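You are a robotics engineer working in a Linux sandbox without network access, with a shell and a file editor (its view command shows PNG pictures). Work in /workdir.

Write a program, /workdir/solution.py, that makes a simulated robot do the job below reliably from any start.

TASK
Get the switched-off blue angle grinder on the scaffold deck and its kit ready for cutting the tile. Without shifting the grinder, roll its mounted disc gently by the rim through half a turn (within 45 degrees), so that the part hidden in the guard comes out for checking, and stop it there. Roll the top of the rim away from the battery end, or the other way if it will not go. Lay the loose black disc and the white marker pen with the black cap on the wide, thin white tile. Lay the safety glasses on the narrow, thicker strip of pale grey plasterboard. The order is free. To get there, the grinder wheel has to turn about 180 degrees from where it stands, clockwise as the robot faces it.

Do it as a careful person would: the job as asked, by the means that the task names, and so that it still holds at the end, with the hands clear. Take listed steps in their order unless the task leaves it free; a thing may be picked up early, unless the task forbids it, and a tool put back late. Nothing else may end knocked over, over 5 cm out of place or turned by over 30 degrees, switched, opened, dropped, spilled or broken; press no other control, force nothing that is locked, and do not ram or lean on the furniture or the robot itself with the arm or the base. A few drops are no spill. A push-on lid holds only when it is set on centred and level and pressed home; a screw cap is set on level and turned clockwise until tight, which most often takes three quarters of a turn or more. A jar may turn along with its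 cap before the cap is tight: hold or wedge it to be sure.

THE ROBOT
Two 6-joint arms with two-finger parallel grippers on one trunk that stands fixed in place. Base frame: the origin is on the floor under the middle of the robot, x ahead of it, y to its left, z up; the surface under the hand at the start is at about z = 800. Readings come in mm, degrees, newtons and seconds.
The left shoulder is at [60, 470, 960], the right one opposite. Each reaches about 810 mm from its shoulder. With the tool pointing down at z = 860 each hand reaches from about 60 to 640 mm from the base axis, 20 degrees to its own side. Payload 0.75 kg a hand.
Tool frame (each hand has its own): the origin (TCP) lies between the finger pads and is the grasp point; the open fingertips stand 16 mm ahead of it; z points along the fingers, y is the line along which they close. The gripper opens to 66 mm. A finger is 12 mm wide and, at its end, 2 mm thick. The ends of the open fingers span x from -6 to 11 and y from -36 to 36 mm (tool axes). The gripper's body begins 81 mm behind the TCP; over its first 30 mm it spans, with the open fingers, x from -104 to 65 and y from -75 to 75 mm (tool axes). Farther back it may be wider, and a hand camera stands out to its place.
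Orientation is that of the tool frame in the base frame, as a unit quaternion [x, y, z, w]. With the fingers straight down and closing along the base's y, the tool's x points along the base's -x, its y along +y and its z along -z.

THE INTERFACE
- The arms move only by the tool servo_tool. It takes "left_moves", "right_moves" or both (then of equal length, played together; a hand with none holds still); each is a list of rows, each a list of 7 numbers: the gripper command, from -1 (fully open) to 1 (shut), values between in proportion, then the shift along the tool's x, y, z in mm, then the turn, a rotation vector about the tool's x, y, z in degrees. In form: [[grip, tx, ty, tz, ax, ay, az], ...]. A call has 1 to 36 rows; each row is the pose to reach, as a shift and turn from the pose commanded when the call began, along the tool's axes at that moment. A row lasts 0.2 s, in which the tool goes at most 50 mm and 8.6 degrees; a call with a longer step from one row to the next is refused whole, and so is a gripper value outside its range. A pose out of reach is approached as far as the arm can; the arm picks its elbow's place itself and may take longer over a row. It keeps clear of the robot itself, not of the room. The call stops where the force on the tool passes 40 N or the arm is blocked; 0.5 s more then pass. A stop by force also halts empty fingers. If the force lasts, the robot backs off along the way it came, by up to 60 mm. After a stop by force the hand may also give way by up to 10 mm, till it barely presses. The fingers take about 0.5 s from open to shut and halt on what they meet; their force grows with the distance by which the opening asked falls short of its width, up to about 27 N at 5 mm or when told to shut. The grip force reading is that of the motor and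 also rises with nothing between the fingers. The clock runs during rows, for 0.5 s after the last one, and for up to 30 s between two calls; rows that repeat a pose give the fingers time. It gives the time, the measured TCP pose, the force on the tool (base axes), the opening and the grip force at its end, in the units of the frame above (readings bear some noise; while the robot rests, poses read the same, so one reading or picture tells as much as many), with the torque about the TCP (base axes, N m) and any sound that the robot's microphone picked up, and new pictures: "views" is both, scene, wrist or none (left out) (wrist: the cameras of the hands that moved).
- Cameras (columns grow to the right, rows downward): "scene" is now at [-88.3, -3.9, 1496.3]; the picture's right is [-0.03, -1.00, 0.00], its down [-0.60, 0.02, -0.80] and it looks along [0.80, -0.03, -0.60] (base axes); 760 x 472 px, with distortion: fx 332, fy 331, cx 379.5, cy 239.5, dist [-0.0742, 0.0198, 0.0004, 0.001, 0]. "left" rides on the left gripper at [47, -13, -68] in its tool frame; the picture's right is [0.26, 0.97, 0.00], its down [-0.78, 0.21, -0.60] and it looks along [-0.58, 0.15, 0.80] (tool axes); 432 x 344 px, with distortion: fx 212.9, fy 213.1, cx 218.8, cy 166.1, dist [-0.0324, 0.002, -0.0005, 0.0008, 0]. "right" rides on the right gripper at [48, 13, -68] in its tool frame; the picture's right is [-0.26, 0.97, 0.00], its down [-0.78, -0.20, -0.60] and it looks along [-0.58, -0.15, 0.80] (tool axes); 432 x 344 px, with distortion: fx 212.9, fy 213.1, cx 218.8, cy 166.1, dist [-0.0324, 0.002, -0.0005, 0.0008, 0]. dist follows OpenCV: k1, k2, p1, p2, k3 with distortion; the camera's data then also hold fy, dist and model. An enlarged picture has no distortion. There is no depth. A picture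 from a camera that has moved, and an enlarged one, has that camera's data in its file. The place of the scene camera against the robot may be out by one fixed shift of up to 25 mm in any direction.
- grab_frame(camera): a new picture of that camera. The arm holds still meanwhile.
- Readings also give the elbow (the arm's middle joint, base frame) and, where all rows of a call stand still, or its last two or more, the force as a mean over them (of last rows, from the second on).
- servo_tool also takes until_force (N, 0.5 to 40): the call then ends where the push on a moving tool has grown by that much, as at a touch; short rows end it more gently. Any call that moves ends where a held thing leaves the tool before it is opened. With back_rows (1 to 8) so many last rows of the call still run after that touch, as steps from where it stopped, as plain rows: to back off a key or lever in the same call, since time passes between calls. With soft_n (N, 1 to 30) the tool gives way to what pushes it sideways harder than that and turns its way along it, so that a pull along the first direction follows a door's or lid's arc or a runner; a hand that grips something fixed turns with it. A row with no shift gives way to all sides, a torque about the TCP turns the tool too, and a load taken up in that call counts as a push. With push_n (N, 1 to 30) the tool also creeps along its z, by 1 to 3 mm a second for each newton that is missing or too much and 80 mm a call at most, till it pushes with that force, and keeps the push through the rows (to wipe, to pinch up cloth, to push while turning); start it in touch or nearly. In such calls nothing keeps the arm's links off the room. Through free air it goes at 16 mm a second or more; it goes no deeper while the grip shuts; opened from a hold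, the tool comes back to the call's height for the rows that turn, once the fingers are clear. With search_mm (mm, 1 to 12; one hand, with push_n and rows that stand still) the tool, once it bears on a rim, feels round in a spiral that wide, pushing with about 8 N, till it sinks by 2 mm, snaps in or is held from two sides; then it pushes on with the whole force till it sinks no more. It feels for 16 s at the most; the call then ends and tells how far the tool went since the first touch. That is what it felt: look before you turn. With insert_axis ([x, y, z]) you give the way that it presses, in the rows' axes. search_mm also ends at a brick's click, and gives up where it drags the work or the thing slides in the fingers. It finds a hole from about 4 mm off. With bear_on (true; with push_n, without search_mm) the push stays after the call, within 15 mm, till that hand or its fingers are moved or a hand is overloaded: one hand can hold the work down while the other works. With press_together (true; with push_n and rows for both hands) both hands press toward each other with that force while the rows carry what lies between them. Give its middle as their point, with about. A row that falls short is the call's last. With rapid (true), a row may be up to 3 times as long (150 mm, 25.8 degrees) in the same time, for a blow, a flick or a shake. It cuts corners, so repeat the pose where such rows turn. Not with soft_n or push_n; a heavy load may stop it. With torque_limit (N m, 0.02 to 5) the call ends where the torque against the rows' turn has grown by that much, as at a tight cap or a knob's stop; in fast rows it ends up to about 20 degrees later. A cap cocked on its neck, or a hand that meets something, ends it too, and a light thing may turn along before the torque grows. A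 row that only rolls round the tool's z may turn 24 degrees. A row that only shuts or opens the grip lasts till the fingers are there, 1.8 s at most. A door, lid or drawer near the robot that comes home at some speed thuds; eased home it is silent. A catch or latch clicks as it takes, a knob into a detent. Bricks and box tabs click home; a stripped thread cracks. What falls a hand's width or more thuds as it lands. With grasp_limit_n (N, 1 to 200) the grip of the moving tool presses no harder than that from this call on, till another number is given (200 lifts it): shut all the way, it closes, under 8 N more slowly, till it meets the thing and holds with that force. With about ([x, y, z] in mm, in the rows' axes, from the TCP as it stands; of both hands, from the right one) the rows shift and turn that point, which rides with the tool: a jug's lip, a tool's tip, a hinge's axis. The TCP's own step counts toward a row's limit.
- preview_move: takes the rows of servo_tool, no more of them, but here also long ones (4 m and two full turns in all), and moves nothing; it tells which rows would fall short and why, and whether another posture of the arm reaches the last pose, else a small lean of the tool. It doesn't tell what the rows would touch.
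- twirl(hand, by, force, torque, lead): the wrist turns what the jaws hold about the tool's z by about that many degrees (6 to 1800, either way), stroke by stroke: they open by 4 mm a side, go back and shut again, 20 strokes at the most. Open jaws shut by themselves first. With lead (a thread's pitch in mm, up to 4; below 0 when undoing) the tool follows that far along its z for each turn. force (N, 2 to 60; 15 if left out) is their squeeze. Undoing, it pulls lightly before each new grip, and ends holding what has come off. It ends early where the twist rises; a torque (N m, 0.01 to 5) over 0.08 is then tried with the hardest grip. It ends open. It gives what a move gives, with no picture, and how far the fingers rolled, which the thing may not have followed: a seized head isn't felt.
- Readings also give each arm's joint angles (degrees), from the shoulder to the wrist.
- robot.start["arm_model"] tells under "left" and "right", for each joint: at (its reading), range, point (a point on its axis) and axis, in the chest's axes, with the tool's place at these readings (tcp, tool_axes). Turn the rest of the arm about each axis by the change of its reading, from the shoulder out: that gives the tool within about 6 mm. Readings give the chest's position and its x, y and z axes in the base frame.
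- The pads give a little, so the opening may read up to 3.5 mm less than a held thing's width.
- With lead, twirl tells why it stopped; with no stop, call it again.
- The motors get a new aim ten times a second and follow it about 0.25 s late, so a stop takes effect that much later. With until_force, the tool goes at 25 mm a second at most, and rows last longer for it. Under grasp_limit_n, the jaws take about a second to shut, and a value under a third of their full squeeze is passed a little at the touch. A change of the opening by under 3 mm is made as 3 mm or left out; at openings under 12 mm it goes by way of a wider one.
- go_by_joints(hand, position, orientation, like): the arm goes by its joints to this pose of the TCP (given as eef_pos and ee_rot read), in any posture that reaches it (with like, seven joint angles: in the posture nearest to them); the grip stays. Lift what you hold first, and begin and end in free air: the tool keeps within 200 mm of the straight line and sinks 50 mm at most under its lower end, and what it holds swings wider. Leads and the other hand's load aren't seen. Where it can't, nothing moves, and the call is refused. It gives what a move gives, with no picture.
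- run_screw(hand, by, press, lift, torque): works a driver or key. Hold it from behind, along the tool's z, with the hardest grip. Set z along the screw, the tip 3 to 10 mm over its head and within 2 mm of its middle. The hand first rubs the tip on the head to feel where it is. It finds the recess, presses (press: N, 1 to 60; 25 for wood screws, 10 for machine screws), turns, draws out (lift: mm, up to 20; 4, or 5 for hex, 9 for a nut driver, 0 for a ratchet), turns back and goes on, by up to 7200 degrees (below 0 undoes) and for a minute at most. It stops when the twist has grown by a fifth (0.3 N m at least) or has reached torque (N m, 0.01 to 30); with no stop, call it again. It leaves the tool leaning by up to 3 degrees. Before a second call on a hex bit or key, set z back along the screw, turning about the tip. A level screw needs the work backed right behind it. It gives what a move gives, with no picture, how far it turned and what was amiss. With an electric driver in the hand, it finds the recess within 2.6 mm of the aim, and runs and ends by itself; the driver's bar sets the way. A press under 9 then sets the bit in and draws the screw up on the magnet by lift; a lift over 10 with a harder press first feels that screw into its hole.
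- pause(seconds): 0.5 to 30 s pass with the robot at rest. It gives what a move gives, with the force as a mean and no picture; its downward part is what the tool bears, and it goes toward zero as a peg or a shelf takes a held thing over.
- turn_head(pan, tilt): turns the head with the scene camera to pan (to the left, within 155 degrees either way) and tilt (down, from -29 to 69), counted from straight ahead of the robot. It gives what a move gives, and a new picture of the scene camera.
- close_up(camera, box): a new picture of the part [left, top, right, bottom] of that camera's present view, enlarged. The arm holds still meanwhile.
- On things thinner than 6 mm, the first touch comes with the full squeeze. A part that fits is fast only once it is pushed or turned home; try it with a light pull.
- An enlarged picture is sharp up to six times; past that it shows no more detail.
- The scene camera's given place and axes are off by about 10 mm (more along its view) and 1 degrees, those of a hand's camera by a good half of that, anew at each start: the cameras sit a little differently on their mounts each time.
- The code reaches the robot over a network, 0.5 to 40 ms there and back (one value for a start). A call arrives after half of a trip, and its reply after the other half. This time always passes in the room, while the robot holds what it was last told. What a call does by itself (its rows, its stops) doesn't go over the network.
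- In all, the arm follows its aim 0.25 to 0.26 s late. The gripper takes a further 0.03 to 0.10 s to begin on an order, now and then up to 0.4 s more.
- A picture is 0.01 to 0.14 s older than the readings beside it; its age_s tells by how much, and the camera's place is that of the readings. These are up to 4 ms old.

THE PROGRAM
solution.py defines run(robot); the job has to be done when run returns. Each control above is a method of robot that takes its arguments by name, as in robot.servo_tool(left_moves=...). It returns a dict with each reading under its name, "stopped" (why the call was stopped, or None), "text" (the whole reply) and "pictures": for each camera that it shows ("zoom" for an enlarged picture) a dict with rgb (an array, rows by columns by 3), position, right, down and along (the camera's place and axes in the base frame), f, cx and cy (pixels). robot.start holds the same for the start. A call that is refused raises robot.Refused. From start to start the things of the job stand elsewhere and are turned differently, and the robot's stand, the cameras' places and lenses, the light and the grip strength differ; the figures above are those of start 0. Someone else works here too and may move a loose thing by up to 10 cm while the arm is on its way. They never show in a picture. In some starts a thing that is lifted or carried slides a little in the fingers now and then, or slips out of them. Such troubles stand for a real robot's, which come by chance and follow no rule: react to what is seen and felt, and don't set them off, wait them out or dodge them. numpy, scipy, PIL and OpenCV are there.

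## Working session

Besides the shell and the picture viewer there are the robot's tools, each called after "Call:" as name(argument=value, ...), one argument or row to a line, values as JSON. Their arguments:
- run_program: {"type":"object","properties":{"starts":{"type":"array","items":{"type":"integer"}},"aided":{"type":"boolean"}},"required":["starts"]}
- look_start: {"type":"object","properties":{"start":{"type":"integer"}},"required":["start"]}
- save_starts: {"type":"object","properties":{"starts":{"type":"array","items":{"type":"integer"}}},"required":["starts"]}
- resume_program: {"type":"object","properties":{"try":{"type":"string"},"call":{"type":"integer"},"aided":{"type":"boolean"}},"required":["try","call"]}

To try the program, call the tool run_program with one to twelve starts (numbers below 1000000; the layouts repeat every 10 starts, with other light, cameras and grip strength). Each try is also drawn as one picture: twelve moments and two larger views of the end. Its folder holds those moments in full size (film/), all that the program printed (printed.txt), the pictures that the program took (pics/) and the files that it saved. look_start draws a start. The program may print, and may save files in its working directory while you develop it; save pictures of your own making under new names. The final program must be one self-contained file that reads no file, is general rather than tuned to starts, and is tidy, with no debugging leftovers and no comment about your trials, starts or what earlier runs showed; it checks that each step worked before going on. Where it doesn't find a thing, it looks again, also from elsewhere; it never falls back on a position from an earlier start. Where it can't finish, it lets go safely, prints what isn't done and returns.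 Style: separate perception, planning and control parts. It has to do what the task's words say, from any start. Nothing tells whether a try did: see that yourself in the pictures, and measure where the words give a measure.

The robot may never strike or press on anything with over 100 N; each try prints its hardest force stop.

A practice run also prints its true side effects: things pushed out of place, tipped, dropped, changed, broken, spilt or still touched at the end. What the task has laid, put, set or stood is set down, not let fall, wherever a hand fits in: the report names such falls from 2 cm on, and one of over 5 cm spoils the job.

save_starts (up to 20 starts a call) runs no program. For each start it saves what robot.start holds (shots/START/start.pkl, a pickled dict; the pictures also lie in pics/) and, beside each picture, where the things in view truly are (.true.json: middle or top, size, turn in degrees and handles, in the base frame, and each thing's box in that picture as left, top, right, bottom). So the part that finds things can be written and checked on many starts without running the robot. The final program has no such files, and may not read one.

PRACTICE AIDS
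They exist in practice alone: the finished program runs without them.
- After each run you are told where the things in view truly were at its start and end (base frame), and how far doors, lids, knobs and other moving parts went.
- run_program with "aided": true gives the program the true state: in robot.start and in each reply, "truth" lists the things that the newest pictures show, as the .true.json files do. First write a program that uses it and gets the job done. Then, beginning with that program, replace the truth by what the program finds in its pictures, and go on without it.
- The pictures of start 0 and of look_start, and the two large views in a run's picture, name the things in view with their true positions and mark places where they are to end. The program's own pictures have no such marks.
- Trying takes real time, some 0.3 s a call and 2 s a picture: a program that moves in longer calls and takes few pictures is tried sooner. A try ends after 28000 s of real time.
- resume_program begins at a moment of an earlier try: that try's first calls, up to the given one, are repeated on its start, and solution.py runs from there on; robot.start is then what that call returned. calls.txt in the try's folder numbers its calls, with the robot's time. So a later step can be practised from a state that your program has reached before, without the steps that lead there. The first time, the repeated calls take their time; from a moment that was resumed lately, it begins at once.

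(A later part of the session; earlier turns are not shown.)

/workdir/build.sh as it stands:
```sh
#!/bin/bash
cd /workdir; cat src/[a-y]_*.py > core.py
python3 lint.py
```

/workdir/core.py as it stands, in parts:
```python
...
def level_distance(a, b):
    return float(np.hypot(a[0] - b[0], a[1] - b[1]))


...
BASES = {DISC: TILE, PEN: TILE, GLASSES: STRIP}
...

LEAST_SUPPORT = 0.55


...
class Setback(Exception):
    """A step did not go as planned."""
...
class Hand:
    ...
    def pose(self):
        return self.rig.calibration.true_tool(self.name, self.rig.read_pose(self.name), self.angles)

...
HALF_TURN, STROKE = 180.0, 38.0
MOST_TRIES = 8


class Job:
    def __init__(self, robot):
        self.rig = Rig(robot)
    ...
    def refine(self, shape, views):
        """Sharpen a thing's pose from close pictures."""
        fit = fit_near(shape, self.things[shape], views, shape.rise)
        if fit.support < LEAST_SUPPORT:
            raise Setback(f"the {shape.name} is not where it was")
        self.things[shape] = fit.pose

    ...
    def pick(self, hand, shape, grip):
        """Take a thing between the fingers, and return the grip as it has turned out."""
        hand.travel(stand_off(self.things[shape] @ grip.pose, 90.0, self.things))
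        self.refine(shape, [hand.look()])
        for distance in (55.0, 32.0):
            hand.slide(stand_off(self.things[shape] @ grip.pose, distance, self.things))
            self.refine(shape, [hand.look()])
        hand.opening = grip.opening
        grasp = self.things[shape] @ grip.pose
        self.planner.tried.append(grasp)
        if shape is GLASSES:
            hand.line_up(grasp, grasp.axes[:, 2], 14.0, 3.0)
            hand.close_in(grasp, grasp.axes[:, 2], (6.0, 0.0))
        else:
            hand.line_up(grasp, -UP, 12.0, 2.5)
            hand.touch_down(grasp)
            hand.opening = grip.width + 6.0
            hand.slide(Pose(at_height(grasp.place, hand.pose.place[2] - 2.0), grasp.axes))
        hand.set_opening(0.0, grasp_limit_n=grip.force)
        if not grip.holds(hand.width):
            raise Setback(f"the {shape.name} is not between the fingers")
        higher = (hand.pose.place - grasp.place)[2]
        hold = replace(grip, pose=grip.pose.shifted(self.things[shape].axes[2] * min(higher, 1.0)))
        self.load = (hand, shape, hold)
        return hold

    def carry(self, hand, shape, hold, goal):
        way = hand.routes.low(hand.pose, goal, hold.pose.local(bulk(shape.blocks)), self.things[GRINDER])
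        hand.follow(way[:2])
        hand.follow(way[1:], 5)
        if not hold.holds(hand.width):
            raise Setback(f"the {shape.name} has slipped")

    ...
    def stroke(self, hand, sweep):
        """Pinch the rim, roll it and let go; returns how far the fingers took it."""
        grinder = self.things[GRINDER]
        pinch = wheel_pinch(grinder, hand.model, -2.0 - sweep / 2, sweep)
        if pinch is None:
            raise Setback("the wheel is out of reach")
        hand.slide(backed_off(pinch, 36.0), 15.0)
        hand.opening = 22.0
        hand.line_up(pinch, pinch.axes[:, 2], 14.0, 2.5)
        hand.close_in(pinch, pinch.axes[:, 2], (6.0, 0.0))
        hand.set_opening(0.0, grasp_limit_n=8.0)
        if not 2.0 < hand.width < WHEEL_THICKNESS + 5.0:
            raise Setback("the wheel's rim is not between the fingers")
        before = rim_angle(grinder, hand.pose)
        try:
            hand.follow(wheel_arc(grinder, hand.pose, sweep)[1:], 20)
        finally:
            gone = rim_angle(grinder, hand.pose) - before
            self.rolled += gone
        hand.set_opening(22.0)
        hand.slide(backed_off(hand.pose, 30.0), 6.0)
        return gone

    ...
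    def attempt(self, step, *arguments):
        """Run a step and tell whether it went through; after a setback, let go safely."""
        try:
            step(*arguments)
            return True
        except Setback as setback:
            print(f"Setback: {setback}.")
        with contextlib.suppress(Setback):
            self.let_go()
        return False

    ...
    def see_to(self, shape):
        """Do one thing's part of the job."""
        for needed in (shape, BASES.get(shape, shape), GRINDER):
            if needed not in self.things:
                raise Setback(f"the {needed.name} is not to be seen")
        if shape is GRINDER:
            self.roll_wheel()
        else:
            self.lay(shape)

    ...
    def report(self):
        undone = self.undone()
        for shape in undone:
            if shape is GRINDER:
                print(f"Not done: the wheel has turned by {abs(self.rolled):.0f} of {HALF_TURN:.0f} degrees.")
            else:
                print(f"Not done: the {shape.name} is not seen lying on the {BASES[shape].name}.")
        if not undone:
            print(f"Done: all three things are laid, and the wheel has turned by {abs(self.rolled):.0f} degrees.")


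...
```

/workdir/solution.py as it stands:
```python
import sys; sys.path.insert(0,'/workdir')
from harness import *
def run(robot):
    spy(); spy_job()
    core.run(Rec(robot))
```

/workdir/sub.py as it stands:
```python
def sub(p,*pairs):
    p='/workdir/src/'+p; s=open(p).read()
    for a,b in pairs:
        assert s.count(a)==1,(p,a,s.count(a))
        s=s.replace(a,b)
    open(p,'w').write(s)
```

```bash
cd /workdir; grep -E "gone|SETBACK" runs/017_start29/log.txt | cut -c1-260; head -20 runs/017_start29/solution.py
```

```text
   gone -37.1 rolled -37.1 truth {'centre': [435.0, -148.0, 851.0], 'moves': 'turns', 'axis': [0.92, -0.4, 0.0], 'pivot': [435.0, -148.0, 851.0], 'now': -40.1, 'shut_open': [0.0, 360.0]}
   gone -36.7 rolled -73.9 truth {'centre': [435.0, -148.0, 851.0], 'moves': 'turns', 'axis': [0.92, -0.4, 0.0], 'pivot': [435.0, -148.0, 851.0], 'now': -79.8, 'shut_open': [0.0, 360.0]}
   gone -35.1 rolled -109.0 truth {'centre': [435.0, -148.0, 851.0], 'moves': 'turns', 'axis': [0.92, -0.4, 0.0], 'pivot': [435.0, -148.0, 851.0], 'now': -119.0, 'shut_open': [0.0, 360.0]}
   gone -35.9 rolled -144.9 truth {'centre': [435.0, -148.0, 851.0], 'moves': 'turns', 'axis': [0.92, -0.4, 0.0], 'pivot': [435.0, -148.0, 851.0], 'now': -158.2, 'shut_open': [0.0, 360.0]}
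   gone -33.7 rolled -178.6 truth {'centre': [436.0, -148.0, 851.0], 'moves': 'turns', 'axis': [0.92, -0.4, 0.0], 'pivot': [436.0, -148.0, 851.0], 'now': -194.4, 'shut_open': [0.0, 360.0]}
import sys; sys.path.insert(0,'/workdir')
from harness import *
def run(robot):
    spy(); spy_job(False)
    job=load('/workdir/runs/016_start29/s3.pkl',robot)
    job.direction=-1.0
    job.attempt(job.roll_wheel)
    job.survey()
    job.report()
```

```bash
cd /workdir; export OMP_NUM_THREADS=1; cp -r src tmp/src_v2; cat > tmp/e.py <<'EOF'
import sys; sys.path.insert(0,'/workdir')
from sub import sub
sub('f_find.py',("LEAST_SUPPORT = 0.55\n","LEAST_SUPPORT, LEAST_SUPPORT_IN_PLACE = 0.55, 0.43\n"))
sub('i_job.py',
('''        if fit.support < LEAST_SUPPORT:
            raise Setback(f"the {shape.name} is not where it was")
''','''        in_place = level_distance(fit.pose.place, self.things[shape].place) < 5.0
        if fit.support < (LEAST_SUPPORT_IN_PLACE if in_place else LEAST_SUPPORT):
            raise Setback(f"the hand's camera does not show the {shape.name} at the expected place")
'''),
('''f"the {shape.name} is not between the fingers"''','''f"the fingers have missed the {shape.name}"'''),
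('''f"the {shape.name} has slipped"''','''f"the fingers have lost the {shape.name}"'''),
('''"the wheel's rim is not between the fingers"''','''"the fingers have missed the wheel's rim"'''),
('''f"the {needed.name} is not to be seen"''','''f"no camera shows the {needed.name}"'''),
('''f"Not done: the {shape.name} is not seen lying on the {BASES[shape].name}."''','''f"Not done: laying the {shape.name} on the {BASES[shape].name}."'''),
('''        except Setback as setback:
            print(f"Setback: {setback}.")
        with contextlib.suppress(Setback):
''','''        except FAULTS as fault:
            print(f"Setback: {fault}.")
        with contextlib.suppress(*FAULTS):
'''),
('''MOST_TRIES = 8
''','''MOST_TRIES = 8

# Besides a setback, a picture that makes no sense can break a step's arithmetic.
FAULTS = (Setback, ArithmeticError, LookupError, ValueError, cv2.error)
'''))
EOF
python3 tmp/e.py; ./build.sh; python3 -c "
import numpy as np; print(np.linalg.LinAlgError.__mro__, np.__version__)"; cp core.py solution.py; wc solution.py; grep -n "open(\|pickle\|truth\|runs/" solution.py
```

```text
(<class 'numpy.linalg.LinAlgError'>, <class 'ValueError'>, <class 'Exception'>, <class 'BaseException'>, <class 'object'>) 2.3.5
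 1782  9257 82593 solution.py
```

Call:
run_program(
  starts=[100,101,102,103,104,105,106,107,108,109],
  aided=false,
)

```text
start 100: the program ran to its end; ended at 583 s after 286 calls; force stops 0; side effects: none; picture: runs/022_start100/film.png
truly, at the start (base frame, mm): grinder wheel middle [485.0, -198.0, 851.0], turned to -0.0 degrees (shut 0.0, open 360.0); grinding disc middle [572.0, -327.0, 803.0], turned 30.0 degrees; wall tile middle [426.0, -17.0, 803.0], turned 87.0 degrees; marker pen middle [646.0, -134.0, 809.0], turned 36.0 degrees; safety glasses middle [366.0, 325.0, 813.0], turned 83.0 degrees; plasterboard strip middle [673.0, 128.0, 810.0], turned -122.0 degrees; angle grinder switch middle [394.0, -298.0, 877.0], turned to -0.0 degrees (shut 0.0, open 60.0); angle grinder middle [396.0, -317.0, 836.0], turned 67.0 degrees; battery pack middle [336.0, -423.0, 845.0], turned 67.0 degrees; steel square middle [660.0, 36.0, 802.0], turned -22.0 degrees; pack A catch middle [316.0, -472.0, 844.0], turned to -0.0 degrees (shut 0.0, open 28.0)
truly, at the end (base frame, mm): grinder wheel middle [485.0, -198.0, 851.0], turned to 187.8 degrees (shut 0.0, open 360.0); grinding disc middle [399.0, -13.0, 810.0], turned -65.0 degrees; wall tile middle [430.0, -14.0, 803.0], turned 87.0 degrees; marker pen middle [475.0, -25.0, 816.0], turned 88.0 degrees; safety glasses middle [664.0, 134.0, 829.0], turned 58.0 degrees; plasterboard strip middle [673.0, 128.0, 810.0], turned -122.0 degrees; pack A catch middle [316.0, -471.0, 844.0], turned to -0.0 degrees (shut 0.0, open 28.0); battery pack middle [336.0, -423.0, 845.0], turned 67.0 degrees; angle grinder switch middle [395.0, -298.0, 877.0], turned to -0.0 degrees (shut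 0.0, open 60.0); angle grinder middle [397.0, -317.0, 836.0], turned 67.0 degrees; cordless screwdriver chuck middle [596.0, 578.0, 824.0], turned to -0.0 degrees (shut 0.0, open 360.0); long stud offcut middle [514.0, 763.0, 815.0], turned -89.0 degrees; screwdriver direction switch middle [668.0, 531.0, 855.0], turned to -0.0 degrees (shut 0.0, open 60.0)
truly, parts that move: grinder wheel turns from 0 (shut) to 360 (open) degrees: -0 at the start, -0.2 to 187.8 on the way, 187.8 at the end; angle grinder switch turns from 0 (shut) to 60 (open) degrees: -0 at the start, -0 to -0 on the way, -0 at the end; pack A catch turns from 0 (shut) to 28 (open) degrees: -0 at the start, -0 to -0 on the way, -0 at the end; cordless screwdriver chuck turns from 0 (shut) to 360 (open) degrees: -0 at the start, -0 to -0 on the way, -0 at the end; screwdriver direction switch turns from 0 (shut) to 60 (open) degrees: -0 at the start, -0 to -0 on the way, -0 at the end
Setback: no hand can take the safety glasses to the plasterboard strip.
Setback: no hand can take the safety glasses to the plasterboard strip.
Setback: no hand can take the safety glasses to the plasterboard strip.
Setback: the hand's camera does not show the plasterboard strip at the expected place.
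Setback: the hand's camera does not show the safety glasses at the expected place.
Done: all three things are laid, and the wheel has turned by 178 degrees.

start 101: the program ran to its end; ended at 419 s after 224 calls; force stops 0; side effects: none; picture: runs/022_start101/film.png
truly, at the start (base frame, mm): grinder wheel middle [435.0, -198.0, 851.0], turned to -0.0 degrees (shut 0.0, open 360.0); grinding disc middle [522.0, -327.0, 803.0], turned 30.0 degrees; wall tile middle [371.0, 37.0, 803.0], turned 112.0 degrees; marker pen middle [544.0, -171.0, 809.0], turned -101.0 degrees; safety glasses middle [398.0, 261.0, 813.0], turned -178.0 degrees; plasterboard strip middle [623.0, 128.0, 810.0], turned -122.0 degrees; angle grinder switch middle [344.0, -298.0, 877.0], turned to -0.0 degrees (shut 0.0, open 60.0); angle grinder middle [346.0, -317.0, 836.0], turned 67.0 degrees; battery pack middle [286.0, -423.0, 845.0], turned 67.0 degrees; steel square middle [610.0, 36.0, 802.0], turned -22.0 degrees; pack A catch middle [266.0, -472.0, 844.0], turned to -0.0 degrees (shut 0.0, open 28.0); tape measure middle [655.0, -354.0, 818.0], turned -40.0 degrees
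truly, at the end (base frame, mm): grinder wheel middle [435.0, -198.0, 851.0], turned to 182.5 degrees (shut 0.0, open 360.0); grinding disc middle [332.0, 41.0, 810.0], turned -43.0 degrees; wall tile middle [368.0, 36.0, 803.0], turned 112.0 degrees; marker pen middle [425.0, 59.0, 816.0], turned -83.0 degrees; safety glasses middle [611.0, 133.0, 829.0], turned 61.0 degrees; plasterboard strip middle [623.0, 128.0, 810.0], turned -122.0 degrees; pack A catch middle [266.0, -472.0, 844.0], turned to -0.0 degrees (shut 0.0, open 28.0); battery pack middle [287.0, -423.0, 845.0], turned 67.0 degrees; angle grinder switch middle [345.0, -298.0, 877.0], turned to -0.0 degrees (shut 0.0, open 60.0); cordless screwdriver chuck middle [546.0, 578.0, 824.0], turned to -0.0 degrees (shut 0.0, open 360.0); angle grinder middle [347.0, -317.0, 836.0], turned 67.0 degrees; screwdriver direction switch middle [618.0, 531.0, 855.0], turned to -0.0 degrees (shut 0.0, open 60.0); long stud offcut middle [464.0, 763.0, 815.0], turned -89.0 degrees; cordless screwdriver middle [644.0, 543.0, 824.0], turned 144.0 degrees; carpenter pencil middle [630.0, -600.0, 803.0], turned 0.0 degrees
truly, parts that move: grinder wheel turns from 0 (shut) to 360 (open) degrees: -0 at the start, -0 to 182.5 on the way, 182.5 at the end; angle grinder switch turns from 0 (shut) to 60 (open) degrees: -0 at the start, -0 to -0 on the way, -0 at the end; pack A catch turns from 0 (shut) to 28 (open) degrees: -0 at the start, -0 to -0 on the way, -0 at the end; cordless screwdriver chuck turns from 0 (shut) to 360 (open) degrees: -0 at the start, -0 to -0 on the way, -0 at the end; screwdriver direction switch turns from 0 (shut) to 60 (open) degrees: -0 at the start, -0 to -0 on the way, -0 at the end
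Done: all three things are laid, and the wheel has turned by 179 degrees.

start 102: the program ran to its end; ended at 407 s after 221 calls; force stops 0; side effects: none; picture: runs/022_start102/film.png
truly, at the start (base frame, mm): grinder wheel middle [435.0, -148.0, 851.0], turned to -0.0 degrees (shut 0.0, open 360.0); grinding disc middle [522.0, -277.0, 803.0], turned 30.0 degrees; wall tile middle [362.0, 92.0, 803.0], turned 106.0 degrees; marker pen middle [560.0, -66.0, 809.0], turned -36.0 degrees; safety glasses middle [373.0, 349.0, 813.0], turned 118.0 degrees; plasterboard strip middle [623.0, 178.0, 810.0], turned -122.0 degrees; angle grinder switch middle [344.0, -248.0, 877.0], turned to -0.0 degrees (shut 0.0, open 60.0); angle grinder middle [346.0, -267.0, 836.0], turned 67.0 degrees; battery pack middle [286.0, -373.0, 845.0], turned 67.0 degrees; pack A catch middle [266.0, -422.0, 844.0], turned to -0.0 degrees (shut 0.0, open 28.0); tape measure middle [655.0, -304.0, 818.0], turned -40.0 degrees; steel square middle [610.0, 86.0, 802.0], turned -22.0 degrees
truly, at the end (base frame, mm): grinder wheel middle [436.0, -148.0, 851.0], turned to 187.9 degrees (shut 0.0, open 360.0); grinding disc middle [338.0, 68.0, 810.0], turned -47.0 degrees; wall tile middle [362.0, 92.0, 803.0], turned 106.0 degrees; marker pen middle [427.0, 112.0, 816.0], turned -73.0 degrees; safety glasses middle [613.0, 182.0, 829.0], turned 57.0 degrees; plasterboard strip middle [623.0, 178.0, 810.0], turned -122.0 degrees; pack A catch middle [266.0, -422.0, 844.0], turned to -0.0 degrees (shut 0.0, open 28.0); battery pack middle [287.0, -373.0, 845.0], turned 67.0 degrees; angle grinder switch middle [345.0, -248.0, 877.0], turned to -0.0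 degrees (shut 0.0, open 60.0); cordless screwdriver chuck middle [546.0, 628.0, 824.0], turned to -0.0 degrees (shut 0.0, open 360.0); screwdriver direction switch middle [618.0, 581.0, 855.0], turned to -0.0 degrees (shut 0.0, open 60.0); angle grinder middle [347.0, -267.0, 836.0], turned 67.0 degrees; long stud offcut middle [464.0, 813.0, 815.0], turned -89.0 degrees; carpenter pencil middle [630.0, -550.0, 803.0], turned 0.0 degrees; cordless screwdriver middle [644.0, 593.0, 824.0], turned 144.0 degrees
truly, parts that move: grinder wheel turns from 0 (shut) to 360 (open) degrees: -0 at the start, -0.7 to 187.9 on the way, 187.9 at the end; angle grinder switch turns from 0 (shut) to 60 (open) degrees: -0 at the start, -0 to -0 on the way, -0 at the end; pack A catch turns from 0 (shut) to 28 (open) degrees: -0 at the start, -0 to -0 on the way, -0 at the end; cordless screwdriver chuck turns from 0 (shut) to 360 (open) degrees: -0 at the start, -0 to -0 on the way, -0 at the end; screwdriver direction switch turns from 0 (shut) to 60 (open) degrees: -0 at the start, -0 to -0 on the way, -0 at the end
Done: all three things are laid, and the wheel has turned by 180 degrees.

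start 103: the program ran to its end; ended at 514 s after 264 calls; force stops 0; side effects: none; picture: runs/022_start103/film.png
truly, at the start (base frame, mm): grinder wheel middle [485.0, -198.0, 851.0], turned to -0.0 degrees (shut 0.0, open 360.0); grinding disc middle [572.0, -327.0, 803.0], turned 30.0 degrees; wall tile middle [407.0, -32.0, 803.0], turned 95.0 degrees; marker pen middle [626.0, -63.0, 809.0], turned -155.0 degrees; safety glasses middle [464.0, 259.0, 813.0], turned -45.0 degrees; plasterboard strip middle [673.0, 128.0, 810.0], turned -122.0 degrees; angle grinder switch middle [394.0, -298.0, 877.0], turned to -0.0 degrees (shut 0.0, open 60.0); angle grinder middle [396.0, -317.0, 836.0], turned 67.0 degrees; battery pack middle [336.0, -423.0, 845.0], turned 67.0 degrees; steel square middle [660.0, 36.0, 802.0], turned -22.0 degrees; pack A catch middle [316.0, -472.0, 844.0], turned to -0.0 degrees (shut 0.0, open 28.0)
truly, at the end (base frame, mm): grinder wheel middle [485.0, -198.0, 851.0], turned to 176.2 degrees (shut 0.0, open 360.0); grinding disc middle [378.0, -16.0, 810.0], turned 125.0 degrees; wall tile middle [410.0, -31.0, 803.0], turned 95.0 degrees; marker pen middle [480.0, -12.0, 816.0], turned -85.0 degrees; safety glasses middle [669.0, 135.0, 829.0], turned 55.0 degrees; plasterboard strip middle [673.0, 128.0, 810.0], turned -122.0 degrees; pack A catch middle [315.0, -471.0, 844.0], turned to -0.0 degrees (shut 0.0, open 28.0); battery pack middle [336.0, -423.0, 845.0], turned 67.0 degrees; angle grinder switch middle [395.0, -298.0, 877.0], turned to -0.0 degrees (shut 0.0, open 60.0); angle grinder middle [396.0, -317.0, 836.0], turned 67.0 degrees; cordless screwdriver chuck middle [596.0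, 578.0, 824.0], turned to -0.0 degrees (shut 0.0, open 360.0); long stud offcut middle [514.0, 763.0, 815.0], turned -89.0 degrees; screwdriver direction switch middle [668.0, 531.0, 855.0], turned to -0.0 degrees (shut 0.0, open 60.0)
truly, parts that move: grinder wheel turns from 0 (shut) to 360 (open) degrees: -0 at the start, -0.5 to 176.2 on the way, 176.2 at the end; angle grinder switch turns from 0 (shut) to 60 (open) degrees: -0 at the start, -0 to -0 on the way, -0 at the end; pack A catch turns from 0 (shut) to 28 (open) degrees: -0 at the start, -0 to -0 on the way, -0 at the end; cordless screwdriver chuck turns from 0 (shut) to 360 (open) degrees: -0 at the start, -0 to -0 on the way, -0 at the end; screwdriver direction switch turns from 0 (shut) to 60 (open) degrees: -0 at the start, -0 to -0 on the way, -0 at the end
Done: all three things are laid, and the wheel has turned by 174 degrees.

start 104: the program ran to its end; ended at 399 s after 220 calls; force stops 0; side effects: none; picture: runs/022_start104/film.png
truly, at the start (base frame, mm): grinder wheel middle [435.0, -248.0, 851.0], turned to -0.0 degrees (shut 0.0, open 360.0); grinding disc middle [522.0, -377.0, 803.0], turned 30.0 degrees; wall tile middle [384.0, 0.0, 803.0], turned -2.0 degrees; marker pen middle [636.0, -109.0, 809.0], turned -162.0 degrees; safety glasses middle [371.0, 262.0, 813.0], turned 99.0 degrees; plasterboard strip middle [623.0, 78.0, 810.0], turned -122.0 degrees; angle grinder switch middle [344.0, -348.0, 877.0], turned to -0.0 degrees (shut 0.0, open 60.0); angle grinder middle [346.0, -367.0, 836.0], turned 67.0 degrees; steel square middle [610.0, -14.0, 802.0], turned -22.0 degrees; battery pack middle [286.0, -473.0, 845.0], turned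 67.0 degrees; pack A catch middle [266.0, -522.0, 844.0], turned to -0.0 degrees (shut 0.0, open 28.0); tape measure middle [655.0, -404.0, 818.0], turned -40.0 degrees
truly, at the end (base frame, mm): grinder wheel middle [436.0, -248.0, 851.0], turned to 190.6 degrees (shut 0.0, open 360.0); grinding disc middle [365.0, 38.0, 810.0], turned -35.0 degrees; wall tile middle [384.0, 4.0, 803.0], turned -1.0 degrees; marker pen middle [384.0, -66.0, 816.0], turned 179.0 degrees; safety glasses middle [616.0, 84.0, 829.0], turned 57.0 degrees; plasterboard strip middle [623.0, 78.0, 810.0], turned -122.0 degrees; pack A catch middle [266.0, -521.0, 844.0], turned to -0.0 degrees (shut 0.0, open 28.0); battery pack middle [287.0, -473.0, 845.0], turned 66.0 degrees; angle grinder switch middle [346.0, -349.0, 877.0], turned to -0.0 degrees (shut 0.0, open 60.0); angle grinder middle [347.0, -368.0, 836.0], turned 66.0 degrees; cordless screwdriver chuck middle [546.0, 528.0, 824.0], turned to -0.0 degrees (shut 0.0, open 360.0); long stud offcut middle [464.0, 713.0, 815.0], turned -89.0 degrees; screwdriver direction switch middle [618.0, 481.0, 855.0], turned to -0.0 degrees (shut 0.0, open 60.0); cordless screwdriver run button middle [625.0, 507.0, 824.0], slid to -0.0 (shut 0.0, open 4.0); carpenter pencil middle [630.0, -650.0, 803.0], turned 0.0 degrees; cordless screwdriver middle [644.0, 493.0, 824.0], turned 144.0 degrees
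truly, parts that move: grinder wheel turns from 0 (shut) to 360 (open) degrees: -0 at the start, -0.3 to 190.6 on the way, 190.6 at the end; angle grinder switch turns from 0 (shut) to 60 (open) degrees: -0 at the start, -0 to -0 on the way, -0 at the end; pack A catch turns from 0 (shut) to 28 (open) degrees: -0 at the start, -0 to -0 on the way, -0 at the end; cordless screwdriver chuck turns from 0 (shut) to 360 (open) degrees: -0 at the start, -0 to -0 on the way, -0 at the end; screwdriver direction switch turns from 0 (shut) to 60 (open) degrees: -0 at the start, -0 to -0 on the way, -0 at the end; cordless screwdriver run button slides from 0 (shut) to 4 (open) mm: -0 at the start, -0 to -0 on the way, -0 at the end
Done: all three things are laid, and the wheel has turned by 180 degrees.

start 105: the program ran to its end; ended at 457 s after 241 calls; force stops 0; side effects: none; picture: runs/022_start105/film.png
truly, at the start (base frame, mm): grinder wheel middle [485.0, -148.0, 851.0], turned to -0.0 degrees (shut 0.0, open 360.0); grinding disc middle [572.0, -277.0, 803.0], turned 30.0 degrees; wall tile middle [412.0, 116.0, 803.0], turned -85.0 degrees; marker pen middle [647.0, -111.0, 809.0], turned 37.0 degrees; safety glasses middle [417.0, 320.0, 813.0], turned 124.0 degrees; plasterboard strip middle [673.0, 178.0, 810.0], turned -122.0 degrees; angle grinder switch middle [394.0, -248.0, 877.0], turned to -0.0 degrees (shut 0.0, open 60.0); angle grinder middle [396.0, -267.0, 836.0], turned 67.0 degrees; battery pack middle [336.0, -373.0, 845.0], turned 67.0 degrees; pack A catch middle [316.0, -422.0, 844.0], turned to -0.0 degrees (shut 0.0, open 28.0); steel square middle [660.0, 86.0, 802.0], turned -22.0 degrees
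truly, at the end (base frame, mm): grinder wheel middle [485.0, -148.0, 851.0], turned to 181.9 degrees (shut 0.0, open 360.0); grinding disc middle [385.0, 95.0, 810.0], turned 49.0 degrees; wall tile middle [412.0, 116.0, 803.0], turned -85.0 degrees; marker pen middle [468.0, 108.0, 816.0], turned 80.0 degrees; safety glasses middle [662.0, 183.0, 829.0], turned 57.0 degrees; plasterboard strip middle [673.0, 178.0, 810.0], turned -122.0 degrees; pack A catch middle [316.0, -422.0, 844.0], turned to -0.0 degrees (shut 0.0, open 28.0); battery pack middle [336.0, -373.0, 845.0], turned 67.0 degrees; angle grinder switch middle [394.0, -248.0, 877.0], turned to -0.0 degrees (shut 0.0, open 60.0); cordless screwdriver chuck middle [596.0, 628.0, 824.0], turned to -0.0 degrees (shut 0.0, open 360.0); angle grinder middle [396.0, -267.0, 836.0], turned 67.0 degrees; long stud offcut middle [514.0, 813.0, 815.0], turned -89.0 degrees; screwdriver direction switch middle [668.0, 581.0, 855.0], turned to -0.0 degrees (shut 0.0, open 60.0)
truly, parts that move: grinder wheel turns from 0 (shut) to 360 (open) degrees: -0 at the start, -0 to 181.9 on the way, 181.9 at the end; angle grinder switch turns from 0 (shut) to 60 (open) degrees: -0 at the start, -0 to -0 on the way, -0 at the end; pack A catch turns from 0 (shut) to 28 (open) degrees: -0 at the start, -0 to -0 on the way, -0 at the end; cordless screwdriver chuck turns from 0 (shut) to 360 (open) degrees: -0 at the start, -0 to -0 on the way, -0 at the end; screwdriver direction switch turns from 0 (shut) to 60 (open) degrees: -0 at the start, -0 to -0 on the way, -0 at the end
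Setback: the hand's camera does not show the safety glasses at the expected place.
Done: all three things are laid, and the wheel has turned by 179 degrees.

start 106: the program ran to its end; ended at 438 s after 234 calls; force stops 0; side effects: none; picture: runs/022_start106/film.png
truly, at the start (base frame, mm): grinder wheel middle [435.0, -98.0, 851.0], turned to -0.0 degrees (shut 0.0, open 360.0); grinding disc middle [522.0, -227.0, 803.0], turned 30.0 degrees; wall tile middle [354.0, 133.0, 803.0], turned -95.0 degrees; marker pen middle [574.0, 23.0, 809.0], turned 43.0 degrees; safety glasses middle [362.0, 343.0, 813.0], turned -54.0 degrees; plasterboard strip middle [623.0, 228.0, 810.0], turned -122.0 degrees; angle grinder switch middle [344.0, -198.0, 877.0], turned to -0.0 degrees (shut 0.0, open 60.0); angle grinder middle [346.0, -217.0, 836.0], turned 67.0 degrees; battery pack middle [286.0, -323.0, 845.0], turned 67.0 degrees; pack A catch middle [266.0, -372.0, 844.0], turned to -0.0 degrees (shut 0.0, open 28.0); steel square middle [610.0, 136.0, 802.0], turned -22.0 degrees; tape measure middle [655.0, -254.0, 818.0], turned -40.0 degrees
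truly, at the end (base frame, mm): grinder wheel middle [435.0, -98.0, 851.0], turned to 196.9 degrees (shut 0.0, open 360.0); grinding disc middle [320.0, 117.0, 810.0], turned -59.0 degrees; wall tile middle [352.0, 131.0, 803.0], turned -95.0 degrees; marker pen middle [422.0, 109.0, 816.0], turned 85.0 degrees; safety glasses middle [621.0, 236.0, 829.0], turned 56.0 degrees; plasterboard strip middle [623.0, 228.0, 810.0], turned -122.0 degrees; pack A catch middle [266.0, -372.0, 844.0], turned to -0.0 degrees (shut 0.0, open 28.0); battery pack middle [286.0, -323.0, 845.0], turned 67.0 degrees; cordless screwdriver chuck middle [546.0, 678.0, 824.0], turned to -0.0 degrees (shut 0.0, open 360.0); angle grinder switch middle [345.0, -198.0, 877.0], turned to -0.0 degrees (shut 0.0, open 60.0); screwdriver direction switch middle [618.0, 631.0, 855.0], turned to -0.0 degrees (shut 0.0, open 60.0); carpenter pencil middle [630.0, -500.0, 803.0], turned 0.0 degrees; cordless screwdriver middle [644.0, 643.0, 824.0], turned 144.0 degrees; angle grinder middle [346.0, -217.0, 836.0], turned 67.0 degrees
truly, parts that move: grinder wheel turns from 0 (shut) to 360 (open) degrees: -0 at the start, -0 to 196.9 on the way, 196.9 at the end; angle grinder switch turns from 0 (shut) to 60 (open) degrees: -0 at the start, -0 to -0 on the way, -0 at the end; pack A catch turns from 0 (shut) to 28 (open) degrees: -0 at the start, -0 to -0 on the way, -0 at the end; cordless screwdriver chuck turns from 0 (shut) to 360 (open) degrees: -0 at the start, -0 to -0 on the way, -0 at the end; screwdriver direction switch turns from 0 (shut) to 60 (open) degrees: -0 at the start, -0 to -0 on the way, -0 at the end
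Done: all three things are laid, and the wheel has turned by 181 degrees.

start 107: the program ran to its end; ended at 473 s after 249 calls; force stops 0; side effects: none; picture: runs/022_start107/film.png
truly, at the start (base frame, mm): grinder wheel middle [435.0, -198.0, 851.0], turned to -0.0 degrees (shut 0.0, open 360.0); grinding disc middle [522.0, -327.0, 803.0], turned 30.0 degrees; wall tile middle [359.0, 5.0, 803.0], turned 11.0 degrees; marker pen middle [595.0, -166.0, 809.0], turned 14.0 degrees; safety glasses middle [333.0, 276.0, 813.0], turned 122.0 degrees; plasterboard strip middle [623.0, 128.0, 810.0], turned -122.0 degrees; angle grinder switch middle [344.0, -298.0, 877.0], turned to -0.0 degrees (shut 0.0, open 60.0); angle grinder middle [346.0, -317.0, 836.0], turned 67.0 degrees; steel square middle [610.0, 36.0, 802.0], turned -22.0 degrees; battery pack middle [286.0, -423.0, 845.0], turned 67.0 degrees; pack A catch middle [266.0, -472.0, 844.0], turned to -0.0 degrees (shut 0.0, open 28.0); tape measure middle [655.0, -354.0, 818.0], turned -40.0 degrees
truly, at the end (base frame, mm): grinder wheel middle [435.0, -198.0, 851.0], turned to 186.6 degrees (shut 0.0, open 360.0); grinding disc middle [337.0, 40.0, 810.0], turned 61.0 degrees; wall tile middle [359.0, 13.0, 803.0], turned 12.0 degrees; marker pen middle [373.0, -62.0, 816.0], turned -168.0 degrees; safety glasses middle [612.0, 134.0, 829.0], turned 56.0 degrees; plasterboard strip middle [623.0, 128.0, 810.0], turned -122.0 degrees; pack A catch middle [265.0, -472.0, 844.0], turned to -0.0 degrees (shut 0.0, open 28.0); battery pack middle [286.0, -423.0, 845.0], turned 67.0 degrees; angle grinder switch middle [345.0, -298.0, 877.0], turned to -0.0 degrees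 (shut 0.0, open 60.0); cordless screwdriver chuck middle [546.0, 578.0, 824.0], turned to -0.0 degrees (shut 0.0, open 360.0); angle grinder middle [346.0, -317.0, 836.0], turned 67.0 degrees; long stud offcut middle [464.0, 763.0, 815.0], turned -89.0 degrees; screwdriver direction switch middle [618.0, 531.0, 855.0], turned to -0.0 degrees (shut 0.0, open 60.0); cordless screwdriver run button middle [625.0, 557.0, 824.0], slid to -0.0 (shut 0.0, open 4.0); carpenter pencil middle [630.0, -600.0, 803.0], turned 0.0 degrees; cordless screwdriver middle [644.0, 543.0, 824.0], turned 144.0 degrees
truly, parts that move: grinder wheel turns from 0 (shut) to 360 (open) degrees: -0 at the start, -0 to 186.6 on the way, 186.6 at the end; angle grinder switch turns from 0 (shut) to 60 (open) degrees: -0 at the start, -0 to -0 on the way, -0 at the end; pack A catch turns from 0 (shut) to 28 (open) degrees: -0 at the start, -0 to -0 on the way, -0 at the end; cordless screwdriver chuck turns from 0 (shut) to 360 (open) degrees: -0 at the start, -0 to -0 on the way, -0 at the end; screwdriver direction switch turns from 0 (shut) to 60 (open) degrees: -0 at the start, -0 to -0 on the way, -0 at the end; cordless screwdriver run button slides from 0 (shut) to 4 (open) mm: -0 at the start, -0 to -0 on the way, -0 at the end
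Setback: the hand's camera does not show the loose disc at the expected place.
Done: all three things are laid, and the wheel has turned by 180 degrees.

start 108: the program ran to its end; ended at 458 s after 234 calls; force stops 0; side effects: none; picture: runs/022_start108/film.png
truly, at the start (base frame, mm): grinder wheel middle [485.0, -148.0, 851.0], turned to -0.0 degrees (shut 0.0, open 360.0); grinding disc middle [572.0, -277.0, 803.0], turned 30.0 degrees; wall tile middle [413.0, 95.0, 803.0], turned 6.0 degrees; marker pen middle [593.0, -16.0, 809.0], turned 21.0 degrees; safety glasses middle [386.0, 303.0, 813.0], turned 107.0 degrees; plasterboard strip middle [673.0, 178.0, 810.0], turned -122.0 degrees; angle grinder switch middle [394.0, -248.0, 877.0], turned to -0.0 degrees (shut 0.0, open 60.0); angle grinder middle [396.0, -267.0, 836.0], turned 67.0 degrees; battery pack middle [336.0, -373.0, 845.0], turned 67.0 degrees; pack A catch middle [316.0, -422.0, 844.0], turned to -0.0 degrees (shut 0.0, open 28.0)
truly, at the end (base frame, mm): grinder wheel middle [486.0, -148.0, 851.0], turned to 196.6 degrees (shut 0.0, open 360.0); grinding disc middle [401.0, 57.0, 810.0], turned 27.0 degrees; wall tile middle [414.0, 92.0, 803.0], turned 6.0 degrees; marker pen middle [404.0, 150.0, 816.0], turned 21.0 degrees; safety glasses middle [663.0, 184.0, 829.0], turned 57.0 degrees; plasterboard strip middle [673.0, 178.0, 810.0], turned -122.0 degrees; pack A catch middle [316.0, -421.0, 844.0], turned to -0.0 degrees (shut 0.0, open 28.0); battery pack middle [337.0, -373.0, 845.0], turned 66.0 degrees; angle grinder switch middle [395.0, -248.0, 877.0], turned to -0.0 degrees (shut 0.0, open 60.0); cordless screwdriver chuck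 middle [596.0, 628.0, 824.0], turned to -0.0 degrees (shut 0.0, open 360.0); angle grinder middle [397.0, -268.0, 836.0], turned 66.0 degrees; screwdriver direction switch middle [668.0, 581.0, 855.0], turned to -0.0 degrees (shut 0.0, open 60.0); long stud offcut middle [514.0, 813.0, 815.0], turned -89.0 degrees
truly, parts that move: grinder wheel turns from 0 (shut) to 360 (open) degrees: -0 at the start, -0.7 to 196.6 on the way, 196.6 at the end; angle grinder switch turns from 0 (shut) to 60 (open) degrees: -0 at the start, -0 to -0 on the way, -0 at the end; pack A catch turns from 0 (shut) to 28 (open) degrees: -0 at the start, -0 to -0 on the way, -0 at the end; cordless screwdriver chuck turns from 0 (shut) to 360 (open) degrees: -0 at the start, -0 to -0 on the way, -0 at the end; screwdriver direction switch turns from 0 (shut) to 60 (open) degrees: -0 at the start, -0 to -0 on the way, -0 at the end
Setback: the hand's camera does not show the loose disc at the expected place.
Done: all three things are laid, and the wheel has turned by 180 degrees.

start 109: the program ran to its end; ended at 411 s after 224 calls; force stops 0; side effects: none; picture: runs/022_start109/film.png
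truly, at the start (base frame, mm): grinder wheel middle [435.0, -148.0, 851.0], turned to -0.0 degrees (shut 0.0, open 360.0); grinding disc middle [522.0, -277.0, 803.0], turned 30.0 degrees; wall tile middle [369.0, 81.0, 803.0], turned -105.0 degrees; marker pen middle [619.0, -55.0, 809.0], turned 152.0 degrees; safety glasses middle [373.0, 295.0, 813.0], turned 137.0 degrees; plasterboard strip middle [623.0, 178.0, 810.0], turned -122.0 degrees; angle grinder switch middle [344.0, -248.0, 877.0], turned to -0.0 degrees (shut 0.0, open 60.0); angle grinder middle [346.0, -267.0, 836.0], turned 67.0 degrees; battery pack middle [286.0, -373.0, 845.0], turned 67.0 degrees; pack A catch middle [266.0, -422.0, 844.0], turned to -0.0 degrees (shut 0.0, open 28.0); steel square middle [610.0, 86.0, 802.0], turned -22.0 degrees; tape measure middle [655.0, -304.0, 818.0], turned -40.0 degrees
truly, at the end (base frame, mm): grinder wheel middle [434.0, -147.0, 851.0], turned to 188.9 degrees (shut 0.0, open 360.0); grinding disc middle [335.0, 72.0, 810.0], turned -47.0 degrees; wall tile middle [366.0, 79.0, 803.0], turned -105.0 degrees; marker pen middle [431.0, 59.0, 816.0], turned -105.0 degrees; safety glasses middle [609.0, 184.0, 829.0], turned 62.0 degrees; plasterboard strip middle [623.0, 178.0, 810.0], turned -122.0 degrees; pack A catch middle [266.0, -422.0, 844.0], turned to -0.0 degrees (shut 0.0, open 28.0); battery pack middle [286.0, -373.0, 845.0], turned 67.0 degrees; angle grinder switch middle [344.0, -248.0, 877.0], turned to -0.0 degrees (shut 0.0, open 60.0); cordless screwdriver chuck middle [546.0, 628.0, 824.0], turned to -0.0 degrees (shut 0.0, open 360.0); angle grinder middle [346.0, -267.0, 836.0], turned 67.0 degrees; screwdriver direction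 switch middle [618.0, 581.0, 855.0], turned to -0.0 degrees (shut 0.0, open 60.0); long stud offcut middle [464.0, 813.0, 815.0], turned -89.0 degrees; carpenter pencil middle [630.0, -550.0, 803.0], turned 0.0 degrees; cordless screwdriver middle [644.0, 593.0, 824.0], turned 144.0 degrees
truly, parts that move: grinder wheel turns from 0 (shut) to 360 (open) degrees: -0 at the start, -0 to 188.9 on the way, 188.9 at the end; angle grinder switch turns from 0 (shut) to 60 (open) degrees: -0 at the start, -0 to -0 on the way, -0 at the end; pack A catch turns from 0 (shut) to 28 (open) degrees: -0 at the start, -0 to -0 on the way, -0 at the end; cordless screwdriver chuck turns from 0 (shut) to 360 (open) degrees: -0 at the start, -0 to -0 on the way, -0 at the end; screwdriver direction switch turns from 0 (shut) to 60 (open) degrees: -0 at the start, -0 to -0 on the way, -0 at the end
Done: all three things are laid, and the wheel has turned by 179 degrees.
```

```bash
cd /workdir; ls runs/022_start100 runs/022_start100/pics | head -150 | tr '\n' ' '; echo; cut -c1-150 runs/022_start100/calls.txt | head -150
```

```text
runs/022_start100: calls.txt film film.png pics printed.txt solution.py  runs/022_start100/pics: 000_left.json 000_left.png 000_right.json 000_right.png 000_scene.json 000_scene.png 001_scene.json 001_scene.png 005_zoom.json 005_zoom.png 006_zoom.json 006_zoom.png 007_zoom.json 007_zoom.png 009_left.json 009_left.png 012_left.json 012_left.png 014_left.json 014_left.png 017_left.json 017_left.png 021_left.json 021_left.png 024_left.json 024_left.png 028_left.json 028_left.png 031_left.json 031_left.png 035_right.json 035_right.png 037_right.json 037_right.png 040_right.json 040_right.png 042_right.json 042_right.png 046_right.json 046_right.png 050_right.json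 050_right.png 054_right.json 054_right.png 056_right.json 056_right.png 059_zoom.json 059_zoom.png 060_zoom.json 060_zoom.png 061_zoom.json 061_zoom.png 065_right.json 065_right.png 069_right.json 069_right.png 071_right.json 071_right.png 073_right.json 073_right.png 106_zoom.json 106_zoom.png 107_zoom.json 107_zoom.png 108_zoom.json 108_zoom.png 112_right.json 112_right.png 114_right.json 114_right.png 116_right.json 116_right.png 119_right.json 119_right.png 143_zoom.json 143_zoom.png 144_zoom.json 144_zoom.png 145_zoom.json 145_zoom.png 146_zoom.json 146_zoom.png 148_zoom.json 148_zoom.png 149_zoom.json 149_zoom.png 150_zoom.json 150_zoom.png 152_zoom.json 152_zoom.png 153_zoom.json 153_zoom.png 154_zoom.json 154_zoom.png 156_zoom.json 156_zoom.png 157_zoom.json 157_zoom.png 160_right.json 160_right.png 162_right.json 162_right.png 164_right.json 164_right.png 221_zoom.json 221_zoom.png 222_zoom.json 222_zoom.png 223_zoom.json 223_zoom.png 227_left.json 227_left.png 234_zoom.json 234_zoom.png 235_zoom.json 235_zoom.png 236_zoom.json 236_zoom.png 240_left.json 240_left.png 243_left.json 243_left.png 245_left.json 245_left.png 252_zoom.json 252_zoom.png 253_zoom.json 253_zoom.png 254_zoom.json 254_zoom.png 258_right.json 258_right.png 260_right.json 260_right.png 262_right.json 262_right.png 264_right.json 264_right.png 285_zoom.json 285_zoom.png 286_zoom.json 
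1 1.1 s turn_head
2 4.8 s servo_tool
3 8.6 s servo_tool
4 8.6 s close_up
5 8.6 s close_up
6 8.6 s close_up
7 13.2 s servo_tool
8 13.2 s grab_frame
9 16.8 s servo_tool
10 16.8 s grab_frame
11 20.2 s servo_tool
12 20.2 s grab_frame
13 23.7 s servo_tool
14 23.7 s grab_frame
15 26.5 s servo_tool
16 28.8 s servo_tool
17 28.8 s grab_frame
18 31.5 s servo_tool
19 33.6 s servo_tool
20 33.6 s grab_frame
21 36.4 s servo_tool
22 38.7 s servo_tool
23 38.7 s grab_frame
24 42.4 s servo_tool
25 42.4 s grab_frame
26 46.3 s servo_tool
27 49.1 s servo_tool
28 49.1 s grab_frame
29 52.5 s servo_tool
30 52.5 s grab_frame
31 55.9 s servo_tool
32 55.9 s grab_frame
33 59.6 s servo_tool
34 59.6 s grab_frame
35 62.4 s servo_tool
36 64.5 s servo_tool
37 64.5 s grab_frame
38 67.4 s servo_tool
39 69.5 s servo_tool
40 69.5 s grab_frame
41 72.4 s servo_tool
42 74.8 s servo_tool
43 74.8 s grab_frame
44 78.6 s servo_tool
45 78.6 s grab_frame
46 82.7 s servo_tool
47 82.7 s close_up
48 82.7 s close_up
49 82.8 s close_up
50 111.3 s servo_tool
51 113.8 s servo_tool
52 113.8 s grab_frame
53 117.0 s servo_tool
54 119.4 s servo_tool
55 119.4 s grab_frame
56 121.1 s servo_tool
57 121.1 s grab_frame
58 122.3 s servo_tool
59 122.3 s grab_frame
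60 123.7 s servo_tool
61 124.9 s servo_tool
62 125.8 s servo_tool
63 126.7 s servo_tool
64 127.6 s servo_tool
65 128.5 s servo_tool
66 129.8 s servo_tool
67 131.1 s servo_tool
68 132.4 s servo_tool
69 134.0 s servo_tool
70 135.6 s servo_tool
71 137.1 s servo_tool
72 138.6 s servo_tool
73 140.2 s servo_tool
74 141.7 s servo_tool
75 143.2 s servo_tool
76 144.6 s servo_tool
77 146.0 s servo_tool
78 147.3 s servo_tool
79 148.6 s servo_tool
80 149.6 s servo_tool
81 151.3 s servo_tool
82 152.2 s servo_tool
83 153.5 s servo_tool
84 154.7 s servo_tool
85 157.4 s servo_tool
86 160.1 s servo_tool
87 160.1 s close_up
88 160.2 s close_up
89 160.2 s close_up
90 181.4 s servo_tool
91 184.1 s servo_tool
92 184.1 s grab_frame
93 188.3 s servo_tool
94 188.3 s grab_frame
95 190.1 s servo_tool
96 190.1 s grab_frame
97 191.6 s servo_tool
98 191.6 s grab_frame
99 193.2 s servo_tool
100 194.1 s servo_tool
101 194.8 s servo_tool
102 196.0 s servo_tool
103 197.1 s servo_tool
104 197.8 s servo_tool
105 199.1 s servo_tool
106 200.3 s servo_tool
107 201.8 s servo_tool
108 203.3 s servo_tool
109 204.8 s servo_tool
110 206.2 s servo_tool
111 207.9 s servo_tool
112 209.2 s servo_tool
113 210.3 s servo_tool
114 212.5 s servo_tool
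115 213.6 s servo_tool
116 215.3 s servo_tool
117 216.4 s servo_tool
118 219.4 s servo_tool
119 222.3 s servo_tool
120 222.3 s close_up
121 222.3 s close_up
122 222.4 s close_up
123 242.0 s close_up
124 242.0 s close_up
125 242.0 s close_up
126 258.8 s close_up
127 258.8 s close_up
128 258.8 s close_up
129 278.7 s close_up
130 278.7 s close_up
131 278.7 s close_up
132 299.7 s servo_tool
133 299.7 s grab_frame
134 302.6 s servo_tool
135 302.6 s grab_frame
136 305.6 s servo_tool
137 305.6 s grab_frame
138 307.6 s servo_tool
139 308.6 s servo_tool
140 309.5 s servo_tool
141 310.4 s servo_tool
142 311.5 s servo_tool
143 312.4 s servo_tool
144 314.5 s servo_tool
145 318.3 s servo_tool
146 319.6 s servo_tool
147 321.3 s servo_tool
148 323.2 s servo_tool
149 324.2 s servo_tool
150 325.1 s servo_tool
```

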